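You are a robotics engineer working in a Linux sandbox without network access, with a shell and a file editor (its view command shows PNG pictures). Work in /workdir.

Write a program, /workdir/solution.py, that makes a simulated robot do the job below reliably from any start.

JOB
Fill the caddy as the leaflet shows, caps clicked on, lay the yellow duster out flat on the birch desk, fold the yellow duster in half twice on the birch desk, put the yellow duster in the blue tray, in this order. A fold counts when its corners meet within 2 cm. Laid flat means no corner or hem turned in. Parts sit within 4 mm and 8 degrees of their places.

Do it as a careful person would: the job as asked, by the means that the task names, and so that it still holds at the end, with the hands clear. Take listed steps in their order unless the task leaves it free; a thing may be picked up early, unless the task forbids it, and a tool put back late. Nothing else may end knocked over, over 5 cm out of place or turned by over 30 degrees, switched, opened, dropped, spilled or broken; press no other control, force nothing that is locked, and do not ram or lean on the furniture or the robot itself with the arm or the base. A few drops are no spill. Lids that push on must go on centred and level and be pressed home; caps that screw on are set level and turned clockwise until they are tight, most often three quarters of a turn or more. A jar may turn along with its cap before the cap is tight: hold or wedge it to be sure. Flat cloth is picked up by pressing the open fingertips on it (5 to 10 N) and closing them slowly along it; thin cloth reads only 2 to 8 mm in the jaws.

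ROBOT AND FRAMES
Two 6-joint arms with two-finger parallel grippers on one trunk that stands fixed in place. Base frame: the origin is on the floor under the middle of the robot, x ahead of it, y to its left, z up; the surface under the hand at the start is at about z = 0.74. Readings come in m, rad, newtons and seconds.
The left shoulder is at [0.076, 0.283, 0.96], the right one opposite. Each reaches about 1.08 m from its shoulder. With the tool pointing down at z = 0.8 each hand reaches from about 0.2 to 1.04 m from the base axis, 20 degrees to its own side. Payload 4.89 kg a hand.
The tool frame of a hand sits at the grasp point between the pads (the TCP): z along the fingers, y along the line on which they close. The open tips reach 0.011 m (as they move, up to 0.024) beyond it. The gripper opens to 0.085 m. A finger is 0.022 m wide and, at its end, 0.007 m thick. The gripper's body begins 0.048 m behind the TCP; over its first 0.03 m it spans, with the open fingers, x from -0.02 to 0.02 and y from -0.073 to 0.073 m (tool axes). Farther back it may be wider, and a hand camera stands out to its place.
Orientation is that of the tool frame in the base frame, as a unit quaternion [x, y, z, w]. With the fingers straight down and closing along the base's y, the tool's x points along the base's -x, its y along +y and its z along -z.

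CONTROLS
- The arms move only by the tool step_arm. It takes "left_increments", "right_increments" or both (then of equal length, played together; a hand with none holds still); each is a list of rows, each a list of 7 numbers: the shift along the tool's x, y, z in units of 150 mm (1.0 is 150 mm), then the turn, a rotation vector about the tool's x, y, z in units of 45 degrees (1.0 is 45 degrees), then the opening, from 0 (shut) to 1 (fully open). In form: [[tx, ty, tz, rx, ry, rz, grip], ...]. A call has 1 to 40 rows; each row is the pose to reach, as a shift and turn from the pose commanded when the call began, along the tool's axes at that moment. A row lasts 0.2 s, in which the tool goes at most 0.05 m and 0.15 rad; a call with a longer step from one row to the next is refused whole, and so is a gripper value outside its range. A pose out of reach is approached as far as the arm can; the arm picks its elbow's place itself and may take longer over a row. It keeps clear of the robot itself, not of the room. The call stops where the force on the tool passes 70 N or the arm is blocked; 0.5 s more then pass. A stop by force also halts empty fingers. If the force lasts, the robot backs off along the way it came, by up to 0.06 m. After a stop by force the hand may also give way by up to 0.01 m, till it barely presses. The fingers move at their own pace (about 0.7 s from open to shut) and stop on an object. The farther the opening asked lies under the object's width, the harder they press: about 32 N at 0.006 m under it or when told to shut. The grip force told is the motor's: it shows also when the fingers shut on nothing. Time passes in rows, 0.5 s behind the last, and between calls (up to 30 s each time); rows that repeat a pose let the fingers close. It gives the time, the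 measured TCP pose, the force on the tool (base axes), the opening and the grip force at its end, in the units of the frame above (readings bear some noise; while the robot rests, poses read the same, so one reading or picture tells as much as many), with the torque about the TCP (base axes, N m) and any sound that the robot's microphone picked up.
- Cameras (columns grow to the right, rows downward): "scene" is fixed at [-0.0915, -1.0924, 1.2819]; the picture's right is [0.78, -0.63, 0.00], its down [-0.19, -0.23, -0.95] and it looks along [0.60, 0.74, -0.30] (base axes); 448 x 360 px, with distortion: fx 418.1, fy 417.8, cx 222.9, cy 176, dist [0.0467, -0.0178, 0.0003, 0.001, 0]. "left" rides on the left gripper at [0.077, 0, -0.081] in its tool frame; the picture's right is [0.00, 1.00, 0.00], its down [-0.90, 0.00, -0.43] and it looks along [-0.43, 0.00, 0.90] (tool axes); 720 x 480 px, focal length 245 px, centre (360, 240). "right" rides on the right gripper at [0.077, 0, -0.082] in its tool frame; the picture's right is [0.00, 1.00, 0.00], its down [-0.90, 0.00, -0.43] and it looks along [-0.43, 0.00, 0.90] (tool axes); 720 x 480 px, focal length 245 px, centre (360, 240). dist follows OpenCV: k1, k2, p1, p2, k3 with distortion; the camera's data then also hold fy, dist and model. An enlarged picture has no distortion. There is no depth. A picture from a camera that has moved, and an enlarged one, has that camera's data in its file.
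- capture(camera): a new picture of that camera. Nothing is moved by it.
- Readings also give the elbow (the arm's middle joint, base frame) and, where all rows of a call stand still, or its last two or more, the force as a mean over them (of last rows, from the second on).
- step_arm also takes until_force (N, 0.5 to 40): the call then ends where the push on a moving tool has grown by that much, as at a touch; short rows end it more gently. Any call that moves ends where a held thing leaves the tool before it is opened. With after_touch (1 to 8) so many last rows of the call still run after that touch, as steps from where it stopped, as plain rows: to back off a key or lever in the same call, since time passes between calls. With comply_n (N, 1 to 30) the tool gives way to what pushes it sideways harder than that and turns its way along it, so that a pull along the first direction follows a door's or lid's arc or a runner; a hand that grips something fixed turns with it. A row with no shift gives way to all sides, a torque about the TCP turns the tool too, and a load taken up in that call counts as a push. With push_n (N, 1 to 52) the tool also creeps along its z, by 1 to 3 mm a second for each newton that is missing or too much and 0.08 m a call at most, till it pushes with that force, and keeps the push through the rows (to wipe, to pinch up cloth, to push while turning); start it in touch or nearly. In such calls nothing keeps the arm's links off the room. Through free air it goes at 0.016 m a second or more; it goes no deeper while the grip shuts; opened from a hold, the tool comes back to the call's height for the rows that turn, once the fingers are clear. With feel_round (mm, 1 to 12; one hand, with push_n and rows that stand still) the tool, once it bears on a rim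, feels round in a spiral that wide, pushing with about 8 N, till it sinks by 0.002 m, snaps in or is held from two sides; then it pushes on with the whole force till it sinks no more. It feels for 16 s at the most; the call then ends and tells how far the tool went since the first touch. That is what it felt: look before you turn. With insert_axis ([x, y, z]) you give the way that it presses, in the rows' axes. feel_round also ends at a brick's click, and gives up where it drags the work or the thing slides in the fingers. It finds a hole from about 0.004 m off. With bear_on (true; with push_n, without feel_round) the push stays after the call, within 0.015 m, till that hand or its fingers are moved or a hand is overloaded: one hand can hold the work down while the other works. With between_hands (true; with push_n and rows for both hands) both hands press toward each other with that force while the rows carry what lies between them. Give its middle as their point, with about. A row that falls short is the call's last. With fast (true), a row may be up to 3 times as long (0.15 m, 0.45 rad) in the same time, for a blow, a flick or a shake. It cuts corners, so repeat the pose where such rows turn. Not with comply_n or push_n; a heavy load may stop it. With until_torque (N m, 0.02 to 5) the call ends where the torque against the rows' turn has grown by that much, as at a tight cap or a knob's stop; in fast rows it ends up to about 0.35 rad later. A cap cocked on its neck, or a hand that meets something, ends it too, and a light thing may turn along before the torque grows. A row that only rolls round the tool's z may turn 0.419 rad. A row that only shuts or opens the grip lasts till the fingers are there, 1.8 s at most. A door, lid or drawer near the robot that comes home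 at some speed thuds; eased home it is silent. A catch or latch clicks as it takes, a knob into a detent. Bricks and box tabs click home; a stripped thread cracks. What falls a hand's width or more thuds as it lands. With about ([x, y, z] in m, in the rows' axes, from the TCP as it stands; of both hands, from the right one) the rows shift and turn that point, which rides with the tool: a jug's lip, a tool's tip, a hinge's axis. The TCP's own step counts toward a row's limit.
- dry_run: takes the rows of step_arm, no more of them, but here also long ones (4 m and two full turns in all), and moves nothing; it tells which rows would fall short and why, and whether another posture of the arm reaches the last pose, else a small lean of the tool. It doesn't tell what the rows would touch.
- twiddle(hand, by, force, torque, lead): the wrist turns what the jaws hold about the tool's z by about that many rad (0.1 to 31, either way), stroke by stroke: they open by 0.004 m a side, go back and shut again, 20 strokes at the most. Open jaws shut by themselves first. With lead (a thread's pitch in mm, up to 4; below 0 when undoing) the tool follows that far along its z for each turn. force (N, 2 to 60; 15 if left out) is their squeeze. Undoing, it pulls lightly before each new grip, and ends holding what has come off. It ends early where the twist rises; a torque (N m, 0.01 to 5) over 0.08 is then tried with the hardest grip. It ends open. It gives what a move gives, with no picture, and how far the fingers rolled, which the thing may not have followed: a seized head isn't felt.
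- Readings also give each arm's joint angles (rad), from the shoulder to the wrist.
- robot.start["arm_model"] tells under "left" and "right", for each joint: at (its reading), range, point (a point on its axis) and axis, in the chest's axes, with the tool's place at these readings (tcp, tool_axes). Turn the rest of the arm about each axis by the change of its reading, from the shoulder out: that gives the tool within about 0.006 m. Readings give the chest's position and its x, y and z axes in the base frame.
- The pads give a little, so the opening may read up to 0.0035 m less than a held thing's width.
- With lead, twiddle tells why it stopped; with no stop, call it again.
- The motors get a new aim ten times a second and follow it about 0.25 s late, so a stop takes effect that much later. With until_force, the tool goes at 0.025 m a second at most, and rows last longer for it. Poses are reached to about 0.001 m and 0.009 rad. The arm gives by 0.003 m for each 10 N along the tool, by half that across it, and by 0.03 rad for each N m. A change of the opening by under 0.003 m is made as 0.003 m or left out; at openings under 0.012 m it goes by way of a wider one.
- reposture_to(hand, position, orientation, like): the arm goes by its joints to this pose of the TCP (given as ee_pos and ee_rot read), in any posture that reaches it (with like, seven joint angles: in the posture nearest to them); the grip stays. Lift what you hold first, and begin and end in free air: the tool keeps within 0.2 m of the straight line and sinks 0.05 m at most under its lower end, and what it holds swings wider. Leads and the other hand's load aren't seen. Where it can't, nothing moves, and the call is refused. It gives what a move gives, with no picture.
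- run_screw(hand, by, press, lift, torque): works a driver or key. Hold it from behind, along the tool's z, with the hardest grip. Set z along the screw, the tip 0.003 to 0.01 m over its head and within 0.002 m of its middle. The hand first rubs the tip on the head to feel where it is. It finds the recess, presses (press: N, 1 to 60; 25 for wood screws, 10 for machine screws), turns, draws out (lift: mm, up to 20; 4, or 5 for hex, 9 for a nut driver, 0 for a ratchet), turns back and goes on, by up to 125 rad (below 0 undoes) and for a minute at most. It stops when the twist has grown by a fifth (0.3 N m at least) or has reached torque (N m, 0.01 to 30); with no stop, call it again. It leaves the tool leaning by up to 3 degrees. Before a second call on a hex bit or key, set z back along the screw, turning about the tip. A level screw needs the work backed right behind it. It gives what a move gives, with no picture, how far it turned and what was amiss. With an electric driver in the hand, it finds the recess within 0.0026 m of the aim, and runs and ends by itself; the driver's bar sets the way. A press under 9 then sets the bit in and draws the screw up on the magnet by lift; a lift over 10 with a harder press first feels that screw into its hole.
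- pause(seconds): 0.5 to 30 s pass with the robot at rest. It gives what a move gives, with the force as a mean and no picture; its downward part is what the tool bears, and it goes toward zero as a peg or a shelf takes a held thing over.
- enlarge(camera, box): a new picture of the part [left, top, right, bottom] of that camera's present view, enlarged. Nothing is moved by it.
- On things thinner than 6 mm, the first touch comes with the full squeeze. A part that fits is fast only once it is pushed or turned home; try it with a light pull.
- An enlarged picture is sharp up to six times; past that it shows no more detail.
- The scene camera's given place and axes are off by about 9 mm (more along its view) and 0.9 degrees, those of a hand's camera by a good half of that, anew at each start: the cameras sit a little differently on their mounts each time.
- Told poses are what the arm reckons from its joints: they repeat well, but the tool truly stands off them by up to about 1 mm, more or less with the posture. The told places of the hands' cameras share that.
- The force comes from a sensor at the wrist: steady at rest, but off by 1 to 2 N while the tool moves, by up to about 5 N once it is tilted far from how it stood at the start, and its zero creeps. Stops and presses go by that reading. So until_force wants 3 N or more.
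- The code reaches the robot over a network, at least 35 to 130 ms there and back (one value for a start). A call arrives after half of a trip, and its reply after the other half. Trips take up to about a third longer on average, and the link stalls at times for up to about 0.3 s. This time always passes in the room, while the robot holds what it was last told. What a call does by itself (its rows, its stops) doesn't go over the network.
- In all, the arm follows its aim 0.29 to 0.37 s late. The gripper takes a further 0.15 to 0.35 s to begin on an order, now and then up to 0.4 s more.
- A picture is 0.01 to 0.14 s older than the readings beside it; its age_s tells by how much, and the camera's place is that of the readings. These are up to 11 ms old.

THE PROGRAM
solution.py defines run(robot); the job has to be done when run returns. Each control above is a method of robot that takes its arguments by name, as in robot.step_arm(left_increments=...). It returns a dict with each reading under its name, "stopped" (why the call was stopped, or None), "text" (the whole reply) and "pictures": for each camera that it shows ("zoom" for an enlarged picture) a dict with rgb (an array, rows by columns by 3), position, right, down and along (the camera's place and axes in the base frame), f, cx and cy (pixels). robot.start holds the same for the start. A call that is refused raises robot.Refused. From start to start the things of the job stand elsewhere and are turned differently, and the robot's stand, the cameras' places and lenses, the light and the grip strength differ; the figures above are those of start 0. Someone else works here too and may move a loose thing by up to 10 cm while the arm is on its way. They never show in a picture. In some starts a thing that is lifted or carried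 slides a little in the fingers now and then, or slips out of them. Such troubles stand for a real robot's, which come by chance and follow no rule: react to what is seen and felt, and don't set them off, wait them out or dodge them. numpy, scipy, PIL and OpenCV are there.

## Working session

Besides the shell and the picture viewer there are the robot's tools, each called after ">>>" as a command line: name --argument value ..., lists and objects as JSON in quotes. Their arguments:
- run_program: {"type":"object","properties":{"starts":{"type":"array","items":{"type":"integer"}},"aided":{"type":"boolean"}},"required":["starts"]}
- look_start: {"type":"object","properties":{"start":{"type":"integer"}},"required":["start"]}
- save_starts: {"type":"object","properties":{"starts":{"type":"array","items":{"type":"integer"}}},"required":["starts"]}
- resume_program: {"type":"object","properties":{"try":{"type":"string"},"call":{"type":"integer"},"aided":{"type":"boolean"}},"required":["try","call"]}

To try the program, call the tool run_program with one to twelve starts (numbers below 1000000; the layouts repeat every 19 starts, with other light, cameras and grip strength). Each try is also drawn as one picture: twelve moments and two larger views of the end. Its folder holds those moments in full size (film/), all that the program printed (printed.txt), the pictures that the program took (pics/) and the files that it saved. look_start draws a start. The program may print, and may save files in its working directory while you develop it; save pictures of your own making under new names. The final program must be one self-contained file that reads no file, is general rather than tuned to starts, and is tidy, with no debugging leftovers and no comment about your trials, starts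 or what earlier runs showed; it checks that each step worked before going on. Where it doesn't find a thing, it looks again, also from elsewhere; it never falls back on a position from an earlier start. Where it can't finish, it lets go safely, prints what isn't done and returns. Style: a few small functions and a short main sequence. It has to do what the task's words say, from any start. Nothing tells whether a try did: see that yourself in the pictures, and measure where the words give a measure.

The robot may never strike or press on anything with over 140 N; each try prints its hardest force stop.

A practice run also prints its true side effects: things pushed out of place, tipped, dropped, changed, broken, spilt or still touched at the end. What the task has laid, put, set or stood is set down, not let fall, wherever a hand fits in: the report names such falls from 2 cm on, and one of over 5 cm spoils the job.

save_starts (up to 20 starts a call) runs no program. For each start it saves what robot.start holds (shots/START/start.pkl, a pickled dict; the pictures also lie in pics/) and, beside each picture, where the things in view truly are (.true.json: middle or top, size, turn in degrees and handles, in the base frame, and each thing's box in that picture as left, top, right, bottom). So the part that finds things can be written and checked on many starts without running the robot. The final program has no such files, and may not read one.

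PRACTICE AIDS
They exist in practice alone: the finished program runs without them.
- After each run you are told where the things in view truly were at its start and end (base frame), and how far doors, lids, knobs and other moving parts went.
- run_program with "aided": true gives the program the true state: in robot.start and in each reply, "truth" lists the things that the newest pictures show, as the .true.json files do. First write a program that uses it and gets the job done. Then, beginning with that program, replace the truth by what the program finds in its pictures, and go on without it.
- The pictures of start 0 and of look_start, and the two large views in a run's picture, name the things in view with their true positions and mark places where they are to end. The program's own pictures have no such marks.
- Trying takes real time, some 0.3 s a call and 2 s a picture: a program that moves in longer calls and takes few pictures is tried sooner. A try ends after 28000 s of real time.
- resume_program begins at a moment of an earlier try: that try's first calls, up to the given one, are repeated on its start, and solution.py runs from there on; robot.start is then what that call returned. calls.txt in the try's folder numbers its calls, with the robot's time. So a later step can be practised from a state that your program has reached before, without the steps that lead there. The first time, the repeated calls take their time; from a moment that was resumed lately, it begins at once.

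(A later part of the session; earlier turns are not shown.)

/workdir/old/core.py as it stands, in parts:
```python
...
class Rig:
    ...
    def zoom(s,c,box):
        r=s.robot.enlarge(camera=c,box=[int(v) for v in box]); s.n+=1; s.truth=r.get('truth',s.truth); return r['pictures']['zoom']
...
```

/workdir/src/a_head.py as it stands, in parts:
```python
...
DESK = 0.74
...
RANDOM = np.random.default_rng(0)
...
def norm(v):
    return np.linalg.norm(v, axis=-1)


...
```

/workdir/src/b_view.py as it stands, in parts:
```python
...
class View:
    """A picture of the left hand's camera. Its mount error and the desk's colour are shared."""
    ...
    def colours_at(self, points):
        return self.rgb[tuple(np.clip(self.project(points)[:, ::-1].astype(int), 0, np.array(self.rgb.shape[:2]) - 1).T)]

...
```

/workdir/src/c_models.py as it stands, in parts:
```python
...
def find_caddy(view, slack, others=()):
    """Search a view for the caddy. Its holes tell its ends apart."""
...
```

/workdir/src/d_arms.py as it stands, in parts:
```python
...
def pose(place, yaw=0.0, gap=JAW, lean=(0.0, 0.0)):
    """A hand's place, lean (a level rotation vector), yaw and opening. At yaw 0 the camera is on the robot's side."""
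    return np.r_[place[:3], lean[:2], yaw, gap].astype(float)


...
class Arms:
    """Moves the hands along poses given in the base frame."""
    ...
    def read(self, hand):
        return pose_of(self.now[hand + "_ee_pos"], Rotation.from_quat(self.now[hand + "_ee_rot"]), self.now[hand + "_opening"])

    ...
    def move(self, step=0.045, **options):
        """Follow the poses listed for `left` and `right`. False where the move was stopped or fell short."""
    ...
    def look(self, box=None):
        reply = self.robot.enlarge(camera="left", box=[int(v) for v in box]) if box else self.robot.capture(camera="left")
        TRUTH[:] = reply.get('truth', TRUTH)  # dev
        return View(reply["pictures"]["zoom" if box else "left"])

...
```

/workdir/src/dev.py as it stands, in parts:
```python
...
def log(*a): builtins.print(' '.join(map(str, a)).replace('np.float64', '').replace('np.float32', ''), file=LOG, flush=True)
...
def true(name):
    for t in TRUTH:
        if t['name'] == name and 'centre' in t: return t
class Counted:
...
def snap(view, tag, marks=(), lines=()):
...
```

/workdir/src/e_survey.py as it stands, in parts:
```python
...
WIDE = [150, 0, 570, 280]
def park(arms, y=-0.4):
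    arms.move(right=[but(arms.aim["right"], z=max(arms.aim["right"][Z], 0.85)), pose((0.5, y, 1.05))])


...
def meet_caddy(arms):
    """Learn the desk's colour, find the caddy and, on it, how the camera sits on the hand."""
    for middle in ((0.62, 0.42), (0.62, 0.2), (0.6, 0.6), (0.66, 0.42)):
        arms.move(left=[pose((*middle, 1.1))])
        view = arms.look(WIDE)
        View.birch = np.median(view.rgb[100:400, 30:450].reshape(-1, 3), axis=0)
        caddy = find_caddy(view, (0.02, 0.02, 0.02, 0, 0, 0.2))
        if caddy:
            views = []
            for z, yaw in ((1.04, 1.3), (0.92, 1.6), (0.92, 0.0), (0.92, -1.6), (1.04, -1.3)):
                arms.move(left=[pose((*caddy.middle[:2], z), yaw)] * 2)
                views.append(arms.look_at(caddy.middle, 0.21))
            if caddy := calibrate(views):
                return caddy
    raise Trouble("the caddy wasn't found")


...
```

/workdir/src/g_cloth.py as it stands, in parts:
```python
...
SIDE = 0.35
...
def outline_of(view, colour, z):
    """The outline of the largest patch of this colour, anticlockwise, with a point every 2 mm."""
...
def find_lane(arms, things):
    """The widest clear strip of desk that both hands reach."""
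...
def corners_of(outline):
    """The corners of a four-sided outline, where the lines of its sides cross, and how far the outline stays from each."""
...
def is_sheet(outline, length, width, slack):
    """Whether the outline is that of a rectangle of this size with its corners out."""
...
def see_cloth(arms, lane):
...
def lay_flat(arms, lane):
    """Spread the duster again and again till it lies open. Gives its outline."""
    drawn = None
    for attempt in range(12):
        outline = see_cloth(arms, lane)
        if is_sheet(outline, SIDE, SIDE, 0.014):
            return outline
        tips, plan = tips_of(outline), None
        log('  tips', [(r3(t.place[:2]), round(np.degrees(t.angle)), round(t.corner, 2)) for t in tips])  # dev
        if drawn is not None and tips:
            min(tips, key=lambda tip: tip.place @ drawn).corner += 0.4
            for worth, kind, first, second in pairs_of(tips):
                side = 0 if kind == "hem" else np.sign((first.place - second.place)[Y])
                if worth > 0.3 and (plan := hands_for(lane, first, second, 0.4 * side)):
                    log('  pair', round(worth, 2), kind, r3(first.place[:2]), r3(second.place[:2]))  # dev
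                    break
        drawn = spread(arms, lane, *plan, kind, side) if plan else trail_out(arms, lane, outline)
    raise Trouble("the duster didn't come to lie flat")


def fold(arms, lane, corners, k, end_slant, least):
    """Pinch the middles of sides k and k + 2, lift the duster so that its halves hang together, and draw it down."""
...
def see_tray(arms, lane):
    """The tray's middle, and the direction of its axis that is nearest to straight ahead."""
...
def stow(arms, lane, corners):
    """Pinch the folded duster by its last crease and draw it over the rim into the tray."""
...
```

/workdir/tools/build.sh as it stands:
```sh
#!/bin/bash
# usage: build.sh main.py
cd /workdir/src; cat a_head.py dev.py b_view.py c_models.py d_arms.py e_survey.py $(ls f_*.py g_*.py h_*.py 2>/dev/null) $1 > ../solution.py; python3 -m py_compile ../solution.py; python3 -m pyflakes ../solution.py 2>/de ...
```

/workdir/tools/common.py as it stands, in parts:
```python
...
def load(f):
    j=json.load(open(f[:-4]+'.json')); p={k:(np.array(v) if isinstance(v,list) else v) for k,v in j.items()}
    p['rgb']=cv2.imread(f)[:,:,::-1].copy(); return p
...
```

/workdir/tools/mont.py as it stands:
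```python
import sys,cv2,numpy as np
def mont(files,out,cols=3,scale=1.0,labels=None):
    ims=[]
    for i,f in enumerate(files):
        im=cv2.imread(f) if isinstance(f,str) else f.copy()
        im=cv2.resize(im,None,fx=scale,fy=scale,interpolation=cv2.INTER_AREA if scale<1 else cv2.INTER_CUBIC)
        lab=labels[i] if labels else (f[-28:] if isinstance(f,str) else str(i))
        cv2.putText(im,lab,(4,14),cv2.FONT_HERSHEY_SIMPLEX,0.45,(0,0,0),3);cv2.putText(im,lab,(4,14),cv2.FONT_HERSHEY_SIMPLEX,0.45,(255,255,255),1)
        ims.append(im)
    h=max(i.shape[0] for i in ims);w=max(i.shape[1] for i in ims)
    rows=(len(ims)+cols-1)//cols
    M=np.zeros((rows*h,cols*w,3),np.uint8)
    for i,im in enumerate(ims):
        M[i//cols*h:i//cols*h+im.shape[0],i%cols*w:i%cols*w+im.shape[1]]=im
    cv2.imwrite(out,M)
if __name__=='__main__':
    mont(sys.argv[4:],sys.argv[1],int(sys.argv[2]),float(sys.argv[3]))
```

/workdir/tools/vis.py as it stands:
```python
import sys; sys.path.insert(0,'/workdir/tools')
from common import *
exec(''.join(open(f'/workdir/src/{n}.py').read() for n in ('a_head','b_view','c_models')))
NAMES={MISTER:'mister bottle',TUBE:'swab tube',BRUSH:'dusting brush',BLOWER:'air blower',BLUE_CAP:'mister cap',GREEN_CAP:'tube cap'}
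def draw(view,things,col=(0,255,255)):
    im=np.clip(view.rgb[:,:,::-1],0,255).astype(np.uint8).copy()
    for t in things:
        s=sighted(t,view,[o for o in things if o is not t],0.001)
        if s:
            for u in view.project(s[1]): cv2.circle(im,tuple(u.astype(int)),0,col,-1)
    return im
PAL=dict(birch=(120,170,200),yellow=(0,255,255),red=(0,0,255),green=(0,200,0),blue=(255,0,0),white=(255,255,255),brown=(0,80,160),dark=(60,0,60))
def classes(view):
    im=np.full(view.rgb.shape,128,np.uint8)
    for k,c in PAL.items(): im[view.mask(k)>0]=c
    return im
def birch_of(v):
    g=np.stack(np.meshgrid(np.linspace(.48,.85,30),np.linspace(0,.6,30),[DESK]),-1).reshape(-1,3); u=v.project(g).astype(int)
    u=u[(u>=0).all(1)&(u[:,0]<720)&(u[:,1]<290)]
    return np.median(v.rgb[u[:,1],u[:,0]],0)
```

View /workdir/view/m.png

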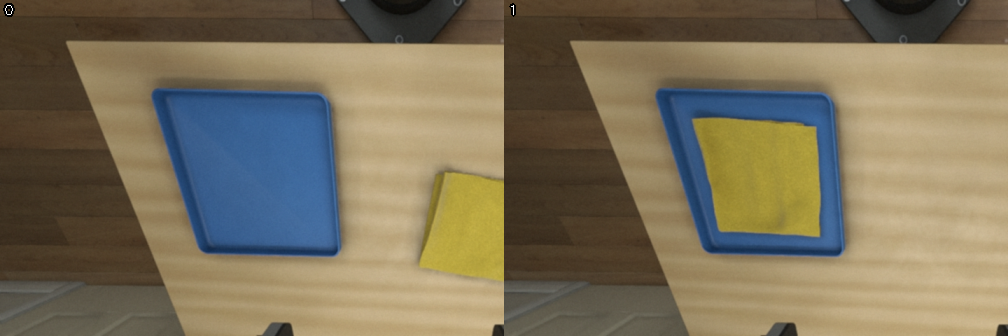

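```bash
cd /workdir && python3 - <<'E'
p='src/e_survey.py'; s=open(p).read()
s=s.replace('''    for middle in ((0.62, 0.42), (0.62, 0.2), (0.6, 0.6), (0.66, 0.42)):
        arms.move(left=[pose((*middle, 1.1))])
        view = arms.look(WIDE)
        View.birch = np.median(view.rgb[100:400, 30:450].reshape(-1, 3), axis=0)
        caddy = find_caddy(view, (0.02, 0.02, 0.02, 0, 0, 0.2))
''','''    for middle in ((0.62, 0.35), (0.62, 0.15), (0.6, 0.55), (0.66, 0.35)):
        arms.move(left=[pose((*middle, 1.12))])
        view = arms.look([120, 0, 600, 320])
        desk = view.colours_at(np.c_[RANDOM.uniform((0.47, 0.0), (0.85, 0.55), (3000, 2)), np.full(3000, DESK)])
        View.birch = np.median(desk[(desk[:, 0] > 1.05 * desk[:, 2]) & (desk[:, 2] > 0.5 * desk[:, 1])], axis=0)
        caddy = find_caddy(view, (0.02, 0.02, 0.02, 0, 0, 0.2))
''')
open(p,'w').write(s)
s=open('src/dev.py').read()
s+='''def gaps(tag):
    d = true('yellow duster')
    if d:
        c = np.array(d['own_corners']); log('GAPS', tag, [int(1000 * np.linalg.norm(c[i] - c[j])) for i, j in ((0, 1), (1, 2), (2, 3), (3, 0), (0, 2), (1, 3))], d['lies_open'], d['top_z'], d['own_corners'])


'''
open('src/dev.py','w').write(s)
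E
cat > src/x2.py <<'E'
def run(robot):
    arms = Arms(Counted(robot)); park(arms)
    caddy = meet_caddy(arms); log('BIRCH', View.birch)
    lane = find_lane(arms, [caddy]); pickle.dump((View.mount, View.birch, lane.middle, lane.half), open('calib.pkl', 'wb'))
    outline = lay_flat(arms, lane); gaps('flat')
    c = corners_of(outline)[0]; fold(arms, lane, c, int(abs(c[1] - c[0])[X] > abs(c[0] - c[3])[X]), -1.35, 0.0011)
    outline = see_cloth(arms, lane); log(is_sheet(outline, SIDE, SIDE / 2, 0.014)); gaps('one')
    c = corners_of(outline)[0]; fold(arms, lane, c, int(abs(c[1] - c[0])[X] > abs(c[0] - c[3])[X]), 0, 0.0011)
    outline = see_cloth(arms, lane); log(is_sheet(outline, SIDE / 2, SIDE / 2, 0.014)); gaps('two')
    stow(arms, lane, corners_of(outline)[0])
    see_tray(arms, lane); gaps('tray'); v = arms.look([0, 0, 450, 300]); SEEN[0] += 1; snap(v, f'look{SEEN[0]}')
    log(is_sheet(outline_of(v, 'yellow', DESK + 0.008), SIDE / 2, SIDE / 2, 0.014))
E
sed -i 's/for attempt in range(12):/for attempt in range(9):/' src/g_cloth.py; tools/build.sh x2.py; python3 - <<'E'
exec(open('/workdir/tools/vis.py').read())
for s in (0,1,2,3,4,6,7,8,10,12,16,17):
    F=[f for f in sorted(glob.glob(f'/workdir/runs/009_start{s}/pics/*zoom.png'))]
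    view=View(load(F[0]))
    desk = view.colours_at(np.c_[RANDOM.uniform((0.47, 0.0), (0.85, 0.55), (3000, 2)), np.full(3000, DESK)])
    k=(desk[:, 0] > 1.05 * desk[:, 2]) & (desk[:, 2] > 0.5 * desk[:, 1]); print(s,k.mean().round(2),np.median(desk[k], axis=0).round(),pickle.load(open(f'/workdir/runs/009_start{s}/calib.pkl','rb'))[1].round())
E
```

```text
0 0.71 [181. 161. 121.] [175. 155. 122.]
1 0.73 [165. 142. 105.] [163. 140. 108.]
2 0.7 [145. 128.  94.] [119. 111.  94.]
3 0.71 [177. 149. 116.] [152. 130. 117.]
4 0.71 [186. 158. 124.] [175. 149. 125.]
6 0.76 [180. 147. 104.] [165. 136. 110.]
7 0.73 [198. 166. 126.] [192. 160. 126.]
8 0.68 [163. 138. 102.] [146. 125. 102.]
10 0.81 [198. 165. 123.] [190. 158. 123.]
12 0.72 [184. 163. 130.] [169. 151. 131.]
16 0.76 [205. 168. 124.] [195. 160. 125.]
17 0.72 [194. 184. 154.] [177. 170. 154.]
```

>>> run_program --starts '[0,1,2,4,7,8,10,11,12,13,16,17]' --aided true

```text
start 0: the program ran to its end; ended at 219 s after 86 calls; force stops 0; side effects: none; picture: runs/015_start0/film.png
truly, at the start (base frame, m): cleaning caddy middle [0.747, 0.487, 0.757], turned -83.0 degrees; mister bottle middle [0.485, 0.463, 0.799], turned -169.0 degrees; swab tube middle [0.562, 0.533, 0.786], turned -172.0 degrees; dusting brush middle [0.597, 0.462, 0.802], turned -90.0 degrees; air blower middle [0.691, 0.528, 0.784], turned 111.0 degrees; mister cap middle [0.477, 0.529, 0.76], turned -55.0 degrees; tube cap middle [0.458, 0.399, 0.755], turned -103.0 degrees; yellow duster middle [0.721, 0.159, 0.758], its own corners [[0.677, 0.141, 0.741], [0.635, 0.211, 0.764], [0.811, 0.152, 0.744], [0.834, 0.077, 0.742]], 21% lying open; blue tray top [0.586, -0.22, 0.744], turned -91.0 degrees; blue tray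 middle [0.586, -0.22, 0.754], turned -91.0 degrees; bottle board middle [0.549, 0.462, 0.754], turned -90.0 degrees
truly, at the end (base frame, m): cleaning caddy middle [0.747, 0.487, 0.757], turned -83.0 degrees; mister bottle middle [0.485, 0.463, 0.799], turned -169.0 degrees; swab tube middle [0.562, 0.533, 0.786], turned -172.0 degrees; dusting brush middle [0.597, 0.462, 0.802], turned -90.0 degrees; air blower middle [0.691, 0.528, 0.784], turned 111.0 degrees; tube cap middle [0.458, 0.399, 0.755], turned -103.0 degrees; yellow duster middle [0.587, -0.235, 0.75], its own corners [[0.486, -0.174, 0.748], [0.49, -0.182, 0.745], [0.501, -0.162, 0.747], [0.502, -0.184, 0.769]], 25% lying open; birch desk top [0.799, 0.137, 0.74], turned 90.0 degrees; blue tray top [0.586, -0.22, 0.744], turned -91.0 degrees

start 1: the program crashed; ended at 260 s after 109 calls; force stops 0; side effects: none; picture: runs/015_start1/film.png
truly, at the start (base frame, m): cleaning caddy middle [0.796, 0.475, 0.757], turned -72.0 degrees; mister bottle middle [0.634, 0.56, 0.799], turned 68.0 degrees; swab tube middle [0.689, 0.523, 0.786], turned -56.0 degrees; dusting brush middle [0.657, 0.469, 0.802], turned -92.0 degrees; air blower middle [0.537, 0.572, 0.805], turned -168.0 degrees; mister cap middle [0.675, 0.427, 0.76], turned -66.0 degrees; tube cap middle [0.573, 0.367, 0.756], turned -76.0 degrees; yellow duster middle [0.79, 0.14, 0.76], its own corners [[0.753, 0.118, 0.741], [0.69, 0.188, 0.755], [0.887, 0.141, 0.741], [0.888, 0.072, 0.741]], 24% lying open; blue tray top [0.68, -0.245, 0.744], turned -88.0 degrees; blue tray middle [0.68, -0.245, 0.754], turned -88.0 degrees; bottle board middle [0.609, 0.471, 0.754], turned -92.0 degrees
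truly, at the end (base frame, m): cleaning caddy middle [0.796, 0.475, 0.757], turned -72.0 degrees; mister bottle middle [0.634, 0.56, 0.799], turned 68.0 degrees; swab tube middle [0.689, 0.523, 0.786], turned -56.0 degrees; dusting brush middle [0.657, 0.469, 0.802], turned -92.0 degrees; air blower middle [0.537, 0.572, 0.805], turned -168.0 degrees; mister cap middle [0.675, 0.427, 0.76], turned -66.0 degrees; tube cap middle [0.574, 0.367, 0.756], turned -72.0 degrees; yellow duster middle [0.668, 0.124, 0.742], its own corners [[0.5, 0.307, 0.741], [0.83, 0.271, 0.741], [0.837, -0.057, 0.741], [0.49, -0.041, 0.743]], 97% lying open; birch desk top [0.849, 0.137, 0.74], turned 90.0 degrees; blue tray top [0.68, -0.245, 0.744], turned -88.0 degrees; caddy leaflet middle [1.049, 0.422, 0.873], turned -89.0 degrees; blue tray middle [0.68, -0.245, 0.754], turned -88.0 degrees; bottle board middle [0.609, 0.471, 0.754], turned -92.0 degrees
Traceback (most recent call last):
  File "solution.py", line 946, in run
    outline = lay_flat(arms, lane); gaps('flat')
  File "solution.py", line 892, in lay_flat
    raise Trouble("the duster didn't come to lie flat")
<run_path>.Trouble: the duster didn't come to lie flat

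start 2: the program crashed; ended at 252 s after 109 calls; force stops 0; side effects: none; picture: runs/015_start2/film.png
truly, at the start (base frame, m): cleaning caddy middle [0.714, 0.375, 0.757], turned -91.0 degrees; mister bottle middle [0.553, 0.541, 0.759], turned 3.0 degrees; swab tube middle [0.559, 0.375, 0.786], turned -78.0 degrees; dusting brush middle [0.597, 0.362, 0.802], turned -90.0 degrees; air blower middle [0.505, 0.296, 0.805], turned -90.0 degrees; mister cap middle [0.488, 0.411, 0.76], turned -157.0 degrees; tube cap middle [0.468, 0.359, 0.757], turned -62.0 degrees; yellow duster middle [0.645, 0.056, 0.758], its own corners [[0.603, -0.001, 0.741], [0.56, 0.108, 0.757], [0.754, 0.064, 0.741], [0.728, -0.02, 0.741]], 21% lying open; birch desk top [0.799, 0.037, 0.74], turned 90.0 degrees; blue tray top [0.658, -0.371, 0.744], turned -119.0 degrees; bottle board middle [0.549, 0.362, 0.754], turned -90.0 degrees; blue tray middle [0.658, -0.371, 0.754], turned -119.0 degrees
truly, at the end (base frame, m): cleaning caddy middle [0.714, 0.375, 0.757], turned -91.0 degrees; mister bottle middle [0.553, 0.541, 0.759], turned 3.0 degrees; swab tube middle [0.559, 0.375, 0.786], turned -78.0 degrees; dusting brush middle [0.597, 0.362, 0.802], turned -90.0 degrees; air blower middle [0.505, 0.296, 0.805], turned -90.0 degrees; mister cap middle [0.488, 0.411, 0.76], turned -157.0 degrees; tube cap middle [0.468, 0.359, 0.757], turned -62.0 degrees; yellow duster middle [0.664, -0.037, 0.744], its own corners [[0.73, 0.148, 0.744], [0.755, -0.088, 0.749], [0.531, -0.198, 0.742], [0.462, 0.074, 0.743]], 73% lying open; birch desk top [0.799, 0.037, 0.74], turned 90.0 degrees; blue tray top [0.658, -0.371, 0.744], turned -119.0 degrees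; caddy leaflet middle [1.034, 0.326, 0.873], turned -86.0 degrees; bottle board middle [0.549, 0.362, 0.754], turned -90.0 degrees; blue tray middle [0.658, -0.371, 0.754], turned -119.0 degrees
Traceback (most recent call last):
  File "solution.py", line 946, in run
    outline = lay_flat(arms, lane); gaps('flat')
  File "solution.py", line 892, in lay_flat
    raise Trouble("the duster didn't come to lie flat")
<run_path>.Trouble: the duster didn't come to lie flat

start 4: the program crashed; ended at 195 s after 87 calls; force stops 3, the hardest at 70 N; side effects: none; picture: runs/015_start4/film.png
truly, at the start (base frame, m): cleaning caddy middle [0.754, 0.46, 0.757], turned -87.0 degrees; mister bottle middle [0.583, 0.513, 0.799], turned -31.0 degrees; swab tube middle [0.525, 0.44, 0.786], turned 86.0 degrees; dusting brush middle [0.596, 0.413, 0.802], turned -93.0 degrees; air blower middle [0.502, 0.327, 0.805], turned 85.0 degrees; mister cap middle [0.451, 0.425, 0.757], turned 98.0 degrees; tube cap middle [0.511, 0.524, 0.755], turned 24.0 degrees; yellow duster middle [0.727, 0.098, 0.76], its own corners [[0.671, 0.087, 0.741], [0.625, 0.163, 0.754], [0.813, 0.073, 0.742], [0.78, 0.009, 0.744]], 23% lying open; blue tray top [0.598, -0.281, 0.744], turned -97.0 degrees; bottle board middle [0.548, 0.416, 0.754], turned -93.0 degrees; blue tray middle [0.598, -0.281, 0.754], turned -97.0 degrees
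truly, at the end (base frame, m): cleaning caddy middle [0.754, 0.46, 0.757], turned -87.0 degrees; mister bottle middle [0.583, 0.513, 0.799], turned -31.0 degrees; swab tube middle [0.525, 0.44, 0.786], turned 86.0 degrees; dusting brush middle [0.596, 0.413, 0.802], turned -93.0 degrees; air blower middle [0.502, 0.327, 0.805], turned 85.0 degrees; mister cap middle [0.451, 0.425, 0.757], turned 98.0 degrees; tube cap middle [0.511, 0.524, 0.755], turned 24.0 degrees; yellow duster middle [0.666, 0.09, 0.75], its own corners [[0.768, 0.198, 0.762], [0.598, 0.026, 0.745], [0.508, -0.072, 0.741], [0.631, 0.029, 0.76]], 29% lying open; birch desk top [0.799, 0.087, 0.74], turned 90.0 degrees; blue tray top [0.601, -0.282, 0.744], turned -97.0 degrees; caddy leaflet middle [1.028, 0.331, 0.873], turned -83.0 degrees; blue tray middle [0.601, -0.282, 0.754], turned -97.0 degrees; bottle board middle [0.548, 0.416, 0.754], turned -93.0 degrees
Traceback (most recent call last):
  File "solution.py", line 946, in run
    outline = lay_flat(arms, lane); gaps('flat')
  File "solution.py", line 892, in lay_flat
    raise Trouble("the duster didn't come to lie flat")
<run_path>.Trouble: the duster didn't come to lie flat

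start 7: the program crashed; ended at 219 s after 92 calls; force stops 1, the hardest at 70 N; side effects: none; picture: runs/015_start7/film.png
truly, at the start (base frame, m): cleaning caddy middle [0.778, 0.483, 0.757], turned 82.0 degrees; mister bottle middle [0.633, 0.352, 0.799], turned -88.0 degrees; swab tube middle [0.588, 0.4, 0.786], turned -148.0 degrees; dusting brush middle [0.631, 0.418, 0.802], turned -88.0 degrees; air blower middle [0.508, 0.354, 0.805], turned 151.0 degrees; mister cap middle [0.603, 0.48, 0.76], turned -17.0 degrees; tube cap middle [0.528, 0.459, 0.757], turned -33.0 degrees; yellow duster middle [0.747, 0.082, 0.762], its own corners [[0.686, 0.077, 0.754], [0.657, 0.131, 0.747], [0.818, 0.032, 0.758], [0.862, -0.002, 0.742]], 20% lying open; birch desk top [0.849, 0.087, 0.74], turned 90.0 degrees; blue tray top [0.677, -0.312, 0.744], turned -98.0 degrees; bottle board middle [0.583, 0.416, 0.754], turned -88.0 degrees; blue tray middle [0.677, -0.312, 0.754], turned -98.0 degrees; caddy leaflet middle [1.058, 0.318, 0.873], turned -106.0 degrees
truly, at the end (base frame, m): cleaning caddy middle [0.778, 0.483, 0.757], turned 82.0 degrees; mister bottle middle [0.633, 0.352, 0.799], turned -88.0 degrees; swab tube middle [0.588, 0.4, 0.786], turned -148.0 degrees; dusting brush middle [0.631, 0.418, 0.802], turned -88.0 degrees; air blower middle [0.508, 0.354, 0.805], turned 151.0 degrees; mister cap middle [0.603, 0.48, 0.76], turned -17.0 degrees; tube cap middle [0.528, 0.459, 0.757], turned -33.0 degrees; yellow duster middle [0.649, 0.053, 0.744], its own corners [[0.532, 0.267, 0.742], [0.804, 0.184, 0.749], [0.743, -0.073, 0.745], [0.46, -0.011, 0.741]], 75% lying open; birch desk top [0.849, 0.087, 0.74],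 turned 90.0 degrees; blue tray top [0.677, -0.313, 0.744], turned -99.0 degrees; caddy leaflet middle [1.058, 0.318, 0.873], turned -106.0 degrees; blue tray middle [0.677, -0.313, 0.754], turned -99.0 degrees; bottle board middle [0.583, 0.416, 0.754], turned -88.0 degrees
Traceback (most recent call last):
  File "solution.py", line 946, in run
    outline = lay_flat(arms, lane); gaps('flat')
  File "solution.py", line 892, in lay_flat
    raise Trouble("the duster didn't come to lie flat")
<run_path>.Trouble: the duster didn't come to lie flat

start 8: the program ran to its end; ended at 229 s after 94 calls; force stops 0; side effects: none; picture: runs/015_start8/film.png
truly, at the start (base frame, m): cleaning caddy middle [0.741, 0.424, 0.757], turned -99.0 degrees; mister bottle middle [0.592, 0.502, 0.799], turned -19.0 degrees; swab tube middle [0.555, 0.403, 0.786], turned -135.0 degrees; dusting brush middle [0.597, 0.412, 0.802], turned -90.0 degrees; air blower middle [0.505, 0.346, 0.805], turned -90.0 degrees; mister cap middle [0.481, 0.536, 0.753], turned -14.0 degrees; tube cap middle [0.646, 0.419, 0.754], turned 15.0 degrees; yellow duster middle [0.71, 0.111, 0.757], its own corners [[0.661, 0.079, 0.741], [0.608, 0.144, 0.755], [0.796, 0.129, 0.741], [0.833, 0.045, 0.741]], 27% lying open; birch desk top [0.799, 0.087, 0.74], turned 90.0 degrees; blue tray top [0.625, -0.309, 0.744], turned -80.0 degrees; blue tray middle [0.625, -0.309, 0.754], turned -80.0 degrees; bottle board middle [0.549, 0.412, 0.754], turned -90.0 degrees
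truly, at the end (base frame, m): cleaning caddy middle [0.741, 0.424, 0.757], turned -99.0 degrees; mister bottle middle [0.592, 0.502, 0.799], turned -19.0 degrees; swab tube middle [0.555, 0.403, 0.786], turned -135.0 degrees; dusting brush middle [0.597, 0.412, 0.802], turned -90.0 degrees; air blower middle [0.505, 0.346, 0.805], turned -90.0 degrees; mister cap middle [0.481, 0.536, 0.753], turned -14.0 degrees; tube cap middle [0.646, 0.419, 0.754], turned 15.0 degrees; yellow duster middle [0.61, -0.307, 0.759], its own corners [[0.561, -0.226, 0.75], [0.47, -0.321, 0.777], [0.461, -0.331, 0.747], [0.556, -0.222, 0.745]], 27% lying open; birch desk top [0.799, 0.087, 0.74], turned 90.0 degrees; blue tray top [0.625, -0.309, 0.744], turned -80.0 degrees

start 10: the program crashed; ended at 224 s after 100 calls; force stops 0; side effects: none; picture: runs/015_start10/film.png
truly, at the start (base frame, m): cleaning caddy middle [0.795, 0.317, 0.757], turned -61.0 degrees; mister bottle middle [0.647, 0.246, 0.799], turned -90.0 degrees; swab tube middle [0.627, 0.35, 0.786], turned -4.0 degrees; dusting brush middle [0.647, 0.312, 0.802], turned -90.0 degrees; air blower middle [0.53, 0.251, 0.805], turned 28.0 degrees; mister cap middle [0.605, 0.398, 0.76], turned 3.0 degrees; tube cap middle [0.518, 0.413, 0.755], turned -18.0 degrees; yellow duster middle [0.685, -0.008, 0.758], its own corners [[0.647, -0.037, 0.742], [0.593, 0.042, 0.766], [0.789, 0.005, 0.741], [0.77, -0.095, 0.741]], 23% lying open; birch desk top [0.849, -0.013, 0.74], turned 90.0 degrees; blue tray top [0.624, -0.38, 0.744], turned -88.0 degrees; bottle board middle [0.599, 0.312, 0.754], turned -90.0 degrees; blue tray middle [0.624, -0.38, 0.754], turned -88.0 degrees;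 caddy leaflet middle [1.04, 0.296, 0.873], turned -79.0 degrees
truly, at the end (base frame, m): cleaning caddy middle [0.795, 0.317, 0.757], turned -61.0 degrees; mister bottle middle [0.647, 0.246, 0.799], turned -90.0 degrees; swab tube middle [0.627, 0.351, 0.786], turned -5.0 degrees; dusting brush middle [0.647, 0.312, 0.802], turned -90.0 degrees; air blower middle [0.569, 0.311, 0.769], turned -29.0 degrees; mister cap middle [0.605, 0.398, 0.76], turned 3.0 degrees; tube cap middle [0.518, 0.413, 0.755], turned -18.0 degrees; yellow duster middle [0.712, 0.004, 0.744], its own corners [[0.596, -0.165, 0.741], [0.534, 0.146, 0.741], [0.825, 0.181, 0.741], [0.858, -0.138, 0.741]], 87% lying open; birch desk top [0.849, -0.013, 0.74], turned 90.0 degrees; blue tray top [0.624, -0.38, 0.744], turned -88.0 degrees; bottle board middle [0.599, 0.312, 0.754], turned -90.0 degrees; blue tray middle [0.624, -0.38, 0.754], turned -88.0 degrees
Traceback (most recent call last):
  File "solution.py", line 946, in run
    outline = lay_flat(arms, lane); gaps('flat')
  File "solution.py", line 892, in lay_flat
    raise Trouble("the duster didn't come to lie flat")
<run_path>.Trouble: the duster didn't come to lie flat

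start 11: the program crashed; ended at 229 s after 95 calls; force stops 0; side effects: none; picture: runs/015_start11/film.png
truly, at the start (base frame, m): cleaning caddy middle [0.734, 0.475, 0.757], turned -109.0 degrees; mister bottle middle [0.577, 0.399, 0.799], turned -86.0 degrees; swab tube middle [0.598, 0.542, 0.786], turned 33.0 degrees; dusting brush middle [0.573, 0.465, 0.802], turned -86.0 degrees; air blower middle [0.474, 0.386, 0.805], turned -53.0 degrees; mister cap middle [0.473, 0.524, 0.76], turned -86.0 degrees; tube cap middle [0.477, 0.458, 0.757], turned -86.0 degrees; yellow duster middle [0.726, 0.153, 0.759], its own corners [[0.697, 0.111, 0.741], [0.615, 0.175, 0.755], [0.832, 0.152, 0.743], [0.86, 0.092, 0.741]], 21% lying open; birch desk top [0.799, 0.137, 0.74], turned 90.0 degrees; blue tray top [0.598, -0.232, 0.744], turned -95.0 degrees; blue tray middle [0.598, -0.232, 0.754], turned -95.0 degrees; bottle board middle [0.525, 0.461, 0.754], turned -86.0 degrees
truly, at the end (base frame, m): cleaning caddy middle [0.734, 0.475, 0.757], turned -109.0 degrees; mister bottle middle [0.577, 0.399, 0.799], turned -86.0 degrees; swab tube middle [0.598, 0.542, 0.786], turned 33.0 degrees; dusting brush middle [0.573, 0.465, 0.802], turned -86.0 degrees; air blower middle [0.474, 0.386, 0.805], turned -53.0 degrees; mister cap middle [0.473, 0.524, 0.76], turned -86.0 degrees; tube cap middle [0.477, 0.458, 0.757], turned -86.0 degrees; yellow duster middle [0.653, 0.135, 0.746], its own corners [[0.566, 0.099, 0.741], [0.511, -0.008, 0.762], [0.548, 0.11, 0.746], [0.797, 0.253, 0.757]], 43% lying open; birch desk top [0.799, 0.137, 0.74], turned 90.0 degrees; blue tray top [0.598, -0.232, 0.744], turned -95.0 degrees; caddy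 leaflet middle [1.042, 0.376, 0.873], turned -94.0 degrees; blue tray middle [0.598, -0.232, 0.754], turned -95.0 degrees; bottle board middle [0.525, 0.461, 0.754], turned -86.0 degrees
Traceback (most recent call last):
  File "solution.py", line 946, in run
    outline = lay_flat(arms, lane); gaps('flat')
  File "solution.py", line 892, in lay_flat
    raise Trouble("the duster didn't come to lie flat")
<run_path>.Trouble: the duster didn't come to lie flat

start 12: the program crashed; ended at 98 s after 49 calls; force stops 0; side effects: duster on the floor; picture: runs/015_start12/film.png
truly, at the start (base frame, m): cleaning caddy middle [0.735, 0.439, 0.757], turned -67.0 degrees; mister bottle middle [0.58, 0.345, 0.799], turned -85.0 degrees; swab tube middle [0.599, 0.498, 0.786], turned 39.0 degrees; dusting brush middle [0.574, 0.411, 0.802], turned -85.0 degrees; air blower middle [0.538, 0.476, 0.805], turned 102.0 degrees; mister cap middle [0.493, 0.323, 0.76], turned -165.0 degrees; tube cap middle [0.495, 0.387, 0.757], turned 82.0 degrees; yellow duster middle [0.669, 0.114, 0.76], its own corners [[0.643, 0.067, 0.741], [0.56, 0.132, 0.748], [0.766, 0.116, 0.743], [0.782, 0.058, 0.756]], 21% lying open; birch desk top [0.799, 0.087, 0.74], turned 90.0 degrees; blue tray top [0.604, -0.276, 0.744], turned -80.0 degrees; blue tray middle [0.604, -0.276, 0.754], turned -80.0 degrees; bottle board middle [0.526, 0.406, 0.754], turned -85.0 degrees; caddy leaflet middle [1.04, 0.338, 0.873], turned -86.0 degrees
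truly, at the end (base frame, m): cleaning caddy middle [0.735, 0.439, 0.757], turned -67.0 degrees; mister bottle middle [0.58, 0.345, 0.799], turned -85.0 degrees; swab tube middle [0.599, 0.498, 0.786], turned 39.0 degrees; dusting brush middle [0.574, 0.411, 0.802], turned -85.0 degrees; air blower middle [0.538, 0.476, 0.805], turned 102.0 degrees; mister cap middle [0.545, 0.31, 0.76], turned -62.0 degrees; tube cap middle [0.495, 0.387, 0.757], turned 82.0 degrees; yellow duster middle [0.346, 0.015, 0.006], its own corners [[0.279, -0.174, 0.001], [0.456, -0.012, 0.003], [0.358, 0.233, 0.002], [0.523, 0.032, 0.001]], 51% lying open; birch desk top [0.799, 0.087, 0.74], turned 90.0 degrees; blue tray top [0.604, -0.276, 0.744], turned -80.0 degrees; blue tray middle [0.604, -0.276, 0.754], turned -80.0 degrees; bottle board middle [0.526, 0.406, 0.754], turned -85.0 degrees
Traceback (most recent call last):
  File "solution.py", line 946, in run
    outline = lay_flat(arms, lane); gaps('flat')
  File "solution.py", line 891, in lay_flat
    drawn = spread(arms, lane, *plan, kind, side) if plan else trail_out(arms, lane, outline)
                                                               ~~~~~~~~~^^^^^^^^^^^^^^^^^^^^^
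  File "solution.py", line 812, in trail_out
    raise Trouble("the duster lies where no hand can take it")
<run_path>.Trouble: the duster lies where no hand can take it

start 13: the program crashed; ended at 236 s after 102 calls; force stops 0; side effects: none; picture: runs/015_start13/film.png
truly, at the start (base frame, m): cleaning caddy middle [0.732, 0.481, 0.757], turned 58.0 degrees; mister bottle middle [0.587, 0.346, 0.799], turned -88.0 degrees; swab tube middle [0.593, 0.453, 0.786], turned 33.0 degrees; dusting brush middle [0.585, 0.412, 0.802], turned -88.0 degrees; air blower middle [0.495, 0.343, 0.805], turned -88.0 degrees; mister cap middle [0.457, 0.49, 0.76], turned 128.0 degrees; tube cap middle [0.518, 0.499, 0.757], turned 64.0 degrees; yellow duster middle [0.688, 0.093, 0.756], its own corners [[0.637, 0.069, 0.741], [0.58, 0.132, 0.758], [0.792, 0.097, 0.741], [0.753, 0.004, 0.751]], 28% lying open; birch desk top [0.799, 0.087, 0.74], turned 90.0 degrees; blue tray top [0.629, -0.307, 0.744], turned -107.0 degrees; blue tray middle [0.629, -0.307, 0.754], turned -107.0 degrees; bottle board middle [0.537, 0.41, 0.754], turned -88.0 degrees; caddy leaflet middle [0.982, 0.403, 0.873], turned -73.0 degrees
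truly, at the end (base frame, m): cleaning caddy middle [0.732, 0.481, 0.757], turned 58.0 degrees; mister bottle middle [0.587, 0.346, 0.799], turned -88.0 degrees; swab tube middle [0.593, 0.453, 0.786], turned 33.0 degrees; dusting brush middle [0.585, 0.412, 0.802], turned -88.0 degrees; air blower middle [0.495, 0.343, 0.805], turned -88.0 degrees; mister cap middle [0.457, 0.49, 0.76], turned 128.0 degrees; tube cap middle [0.518, 0.499, 0.757], turned 64.0 degrees; yellow duster middle [0.637, 0.068, 0.742], its own corners [[0.804, -0.118, 0.743], [0.815, 0.229, 0.743], [0.474, 0.24, 0.749], [0.47, -0.08, 0.743]], 96% lying open; birch desk top [0.799, 0.087, 0.74], turned 90.0 degrees; blue tray top [0.629, -0.307, 0.744], turned -107.0 degrees; bottle board middle [0.537, 0.41, 0.754], turned -88.0 degrees; blue tray middle [0.629, -0.307, 0.754], turned -107.0 degrees
Traceback (most recent call last):
  File "solution.py", line 946, in run
    outline = lay_flat(arms, lane); gaps('flat')
  File "solution.py", line 892, in lay_flat
    raise Trouble("the duster didn't come to lie flat")
<run_path>.Trouble: the duster didn't come to lie flat

start 16: the program crashed; ended at 244 s after 102 calls; force stops 0; side effects: none; picture: runs/015_start16/film.png
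truly, at the start (base frame, m): cleaning caddy middle [0.799, 0.459, 0.757], turned 72.0 degrees; mister bottle middle [0.667, 0.418, 0.799], turned -95.0 degrees; swab tube middle [0.575, 0.449, 0.786], turned -28.0 degrees; dusting brush middle [0.647, 0.362, 0.802], turned -90.0 degrees; air blower middle [0.522, 0.272, 0.805], turned -118.0 degrees; mister cap middle [0.484, 0.41, 0.753], turned 91.0 degrees; tube cap middle [0.608, 0.372, 0.757], turned -70.0 degrees; yellow duster middle [0.73, 0.032, 0.758], its own corners [[0.686, 0.008, 0.744], [0.634, 0.087, 0.754], [0.852, 0.083, 0.742], [0.784, -0.061, 0.741]], 24% lying open; birch desk top [0.849, 0.037, 0.74], turned 90.0 degrees; blue tray top [0.715, -0.394, 0.744], turned -88.0 degrees; bottle board middle [0.599, 0.362, 0.754], turned -90.0 degrees; blue tray middle [0.715, -0.394, 0.754], turned -88.0 degrees; caddy leaflet middle [1.049, 0.341, 0.873], turned -87.0 degrees
truly, at the end (base frame, m): cleaning caddy middle [0.799, 0.459, 0.757], turned 72.0 degrees; mister bottle middle [0.667, 0.418, 0.799], turned -95.0 degrees; swab tube middle [0.575, 0.449, 0.786], turned -28.0 degrees; dusting brush middle [0.647, 0.362, 0.802], turned -90.0 degrees; air blower middle [0.522, 0.272, 0.805], turned -118.0 degrees; mister cap middle [0.484, 0.41, 0.753], turned 91.0 degrees; tube cap middle [0.608, 0.372, 0.757], turned -70.0 degrees; yellow duster middle [0.635, 0.0, 0.742], its own corners [[0.805, 0.173, 0.744], [0.792, -0.155, 0.741], [0.472, -0.172, 0.742], [0.512, 0.121, 0.742]], 96% lying open; birch desk top [0.849, 0.037, 0.74], turned 90.0 degrees; blue tray top [0.715, -0.394, 0.744], turned -88.0 degrees; bottle board middle [0.599, 0.362, 0.754], turned -90.0 degrees; blue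 tray middle [0.715, -0.394, 0.754], turned -88.0 degrees
Traceback (most recent call last):
  File "solution.py", line 946, in run
    outline = lay_flat(arms, lane); gaps('flat')
  File "solution.py", line 892, in lay_flat
    raise Trouble("the duster didn't come to lie flat")
<run_path>.Trouble: the duster didn't come to lie flat

start 17: the program crashed; ended at 253 s after 108 calls; force stops 0; side effects: none; picture: runs/015_start17/film.png
truly, at the start (base frame, m): cleaning caddy middle [0.708, 0.496, 0.757], turned 96.0 degrees; mister bottle middle [0.597, 0.346, 0.799], turned -90.0 degrees; swab tube middle [0.556, 0.496, 0.786], turned 115.0 degrees; dusting brush middle [0.597, 0.412, 0.802], turned -90.0 degrees; air blower middle [0.505, 0.346, 0.805], turned -90.0 degrees; mister cap middle [0.453, 0.525, 0.753], turned 47.0 degrees; tube cap middle [0.453, 0.452, 0.754], turned -175.0 degrees; yellow duster middle [0.708, 0.087, 0.758], its own corners [[0.66, 0.072, 0.741], [0.613, 0.136, 0.758], [0.806, 0.084, 0.741], [0.806, 0.011, 0.742]], 24% lying open; birch desk top [0.799, 0.087, 0.74], turned 90.0 degrees; blue tray top [0.639, -0.334, 0.744], turned -91.0 degrees; bottle board middle [0.549, 0.412, 0.754], turned -90.0 degrees; blue tray middle [0.639, -0.334, 0.754], turned -91.0 degrees; caddy leaflet middle [1.004, 0.405, 0.873], turned -79.0 degrees
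truly, at the end (base frame, m): cleaning caddy middle [0.708, 0.496, 0.757], turned 96.0 degrees; mister bottle middle [0.597, 0.346, 0.799], turned -90.0 degrees; swab tube middle [0.556, 0.496, 0.786], turned 115.0 degrees; dusting brush middle [0.597, 0.412, 0.802], turned -90.0 degrees; air blower middle [0.505, 0.346, 0.805], turned -90.0 degrees; mister cap middle [0.453, 0.525, 0.753], turned 47.0 degrees; tube cap middle [0.453, 0.452, 0.754], turned -175.0 degrees; yellow duster middle [0.668, -0.024, 0.744], its own corners [[0.549, -0.205, 0.758], [0.814, -0.079, 0.758], [0.729, 0.193, 0.761], [0.449, 0.051, 0.743]], 82% lying open; birch desk top [0.799, 0.087, 0.74], turned 90.0 degrees; blue tray top [0.639, -0.334, 0.744], turned -91.0 degrees; caddy leaflet middle [1.004, 0.405, 0.873], turned -79.0 degrees; bottle board middle [0.549, 0.412, 0.754], turned -90.0 degrees; blue tray middle [0.639, -0.334, 0.754], turned -91.0 degrees
Traceback (most recent call last):
  File "solution.py", line 946, in run
    outline = lay_flat(arms, lane); gaps('flat')
  File "solution.py", line 892, in lay_flat
    raise Trouble("the duster didn't come to lie flat")
<run_path>.Trouble: the duster didn't come to lie flat
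```

```bash
cd /workdir; cat > tools/looks.py <<'E'
import sys,glob,cv2,numpy as np,re
sys.path.insert(0,'/workdir/tools')
from mont import mont
run=sys.argv[1]; n=int(sys.argv[2]); ims=[];labs=[]
for s in sys.argv[3:]:
    acts={}; k=-1
    for l in open(f'/workdir/runs/{run}_start{s}/log.txt'):
        if l.startswith('LOOK'): k=int(l.split()[1]); acts[k]=''
        elif l.startswith('HANG') and k>=0: acts[k]+=' '+l.split()[1][:4]+('H' if 'True' in l else '')
        elif l.startswith('PINCH') and k>=0 and l.split()[1]!='0': acts[k]+='r'
        elif 'stopped' in l and k>=0 and '!' not in acts[k]: acts[k]+='!'
    for k in range(n):
        im=cv2.imread(f'/workdir/runs/{run}_start{s}/look{k}.jpg')
        ims.append(np.zeros((420,460,3),np.uint8) if im is None else im[40:460,130:590]); labs.append(f'{s}/{k}'+acts.get(k,''))
mont(ims,'/workdir/view/m.png',n,min(0.6,4.1/n),labs)
E
python3 tools/looks.py 015 9 0 1 2 4 7 8; grep -h "^lane" runs/015_start*/log.txt | tr '\n' ' '
```

```text
lane 0.134 0.228 lane 0.122 0.24 lane -0.018 0.23600000000000002 lane 0.13 0.232 lane 0.086 0.22 lane 0.078 0.23600000000000002 lane -0.002 0.264 lane 0.05 0.26 lane 0.026 0.23600000000000002 lane 0.082 0.228 lane 0.066 0.244 lane 0.07 0.24 [ WARN:0@0.021] global loadsave.cpp:275 findDecoder imread_('/workdir/runs/015_start0/look8.jpg'): can't open/read file: check file path/integrity
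[ WARN:0@0.077] global loadsave.cpp:275 findDecoder imread_('/workdir/runs/015_start8/look8.jpg'): can't open/read file: check file path/integrity
```

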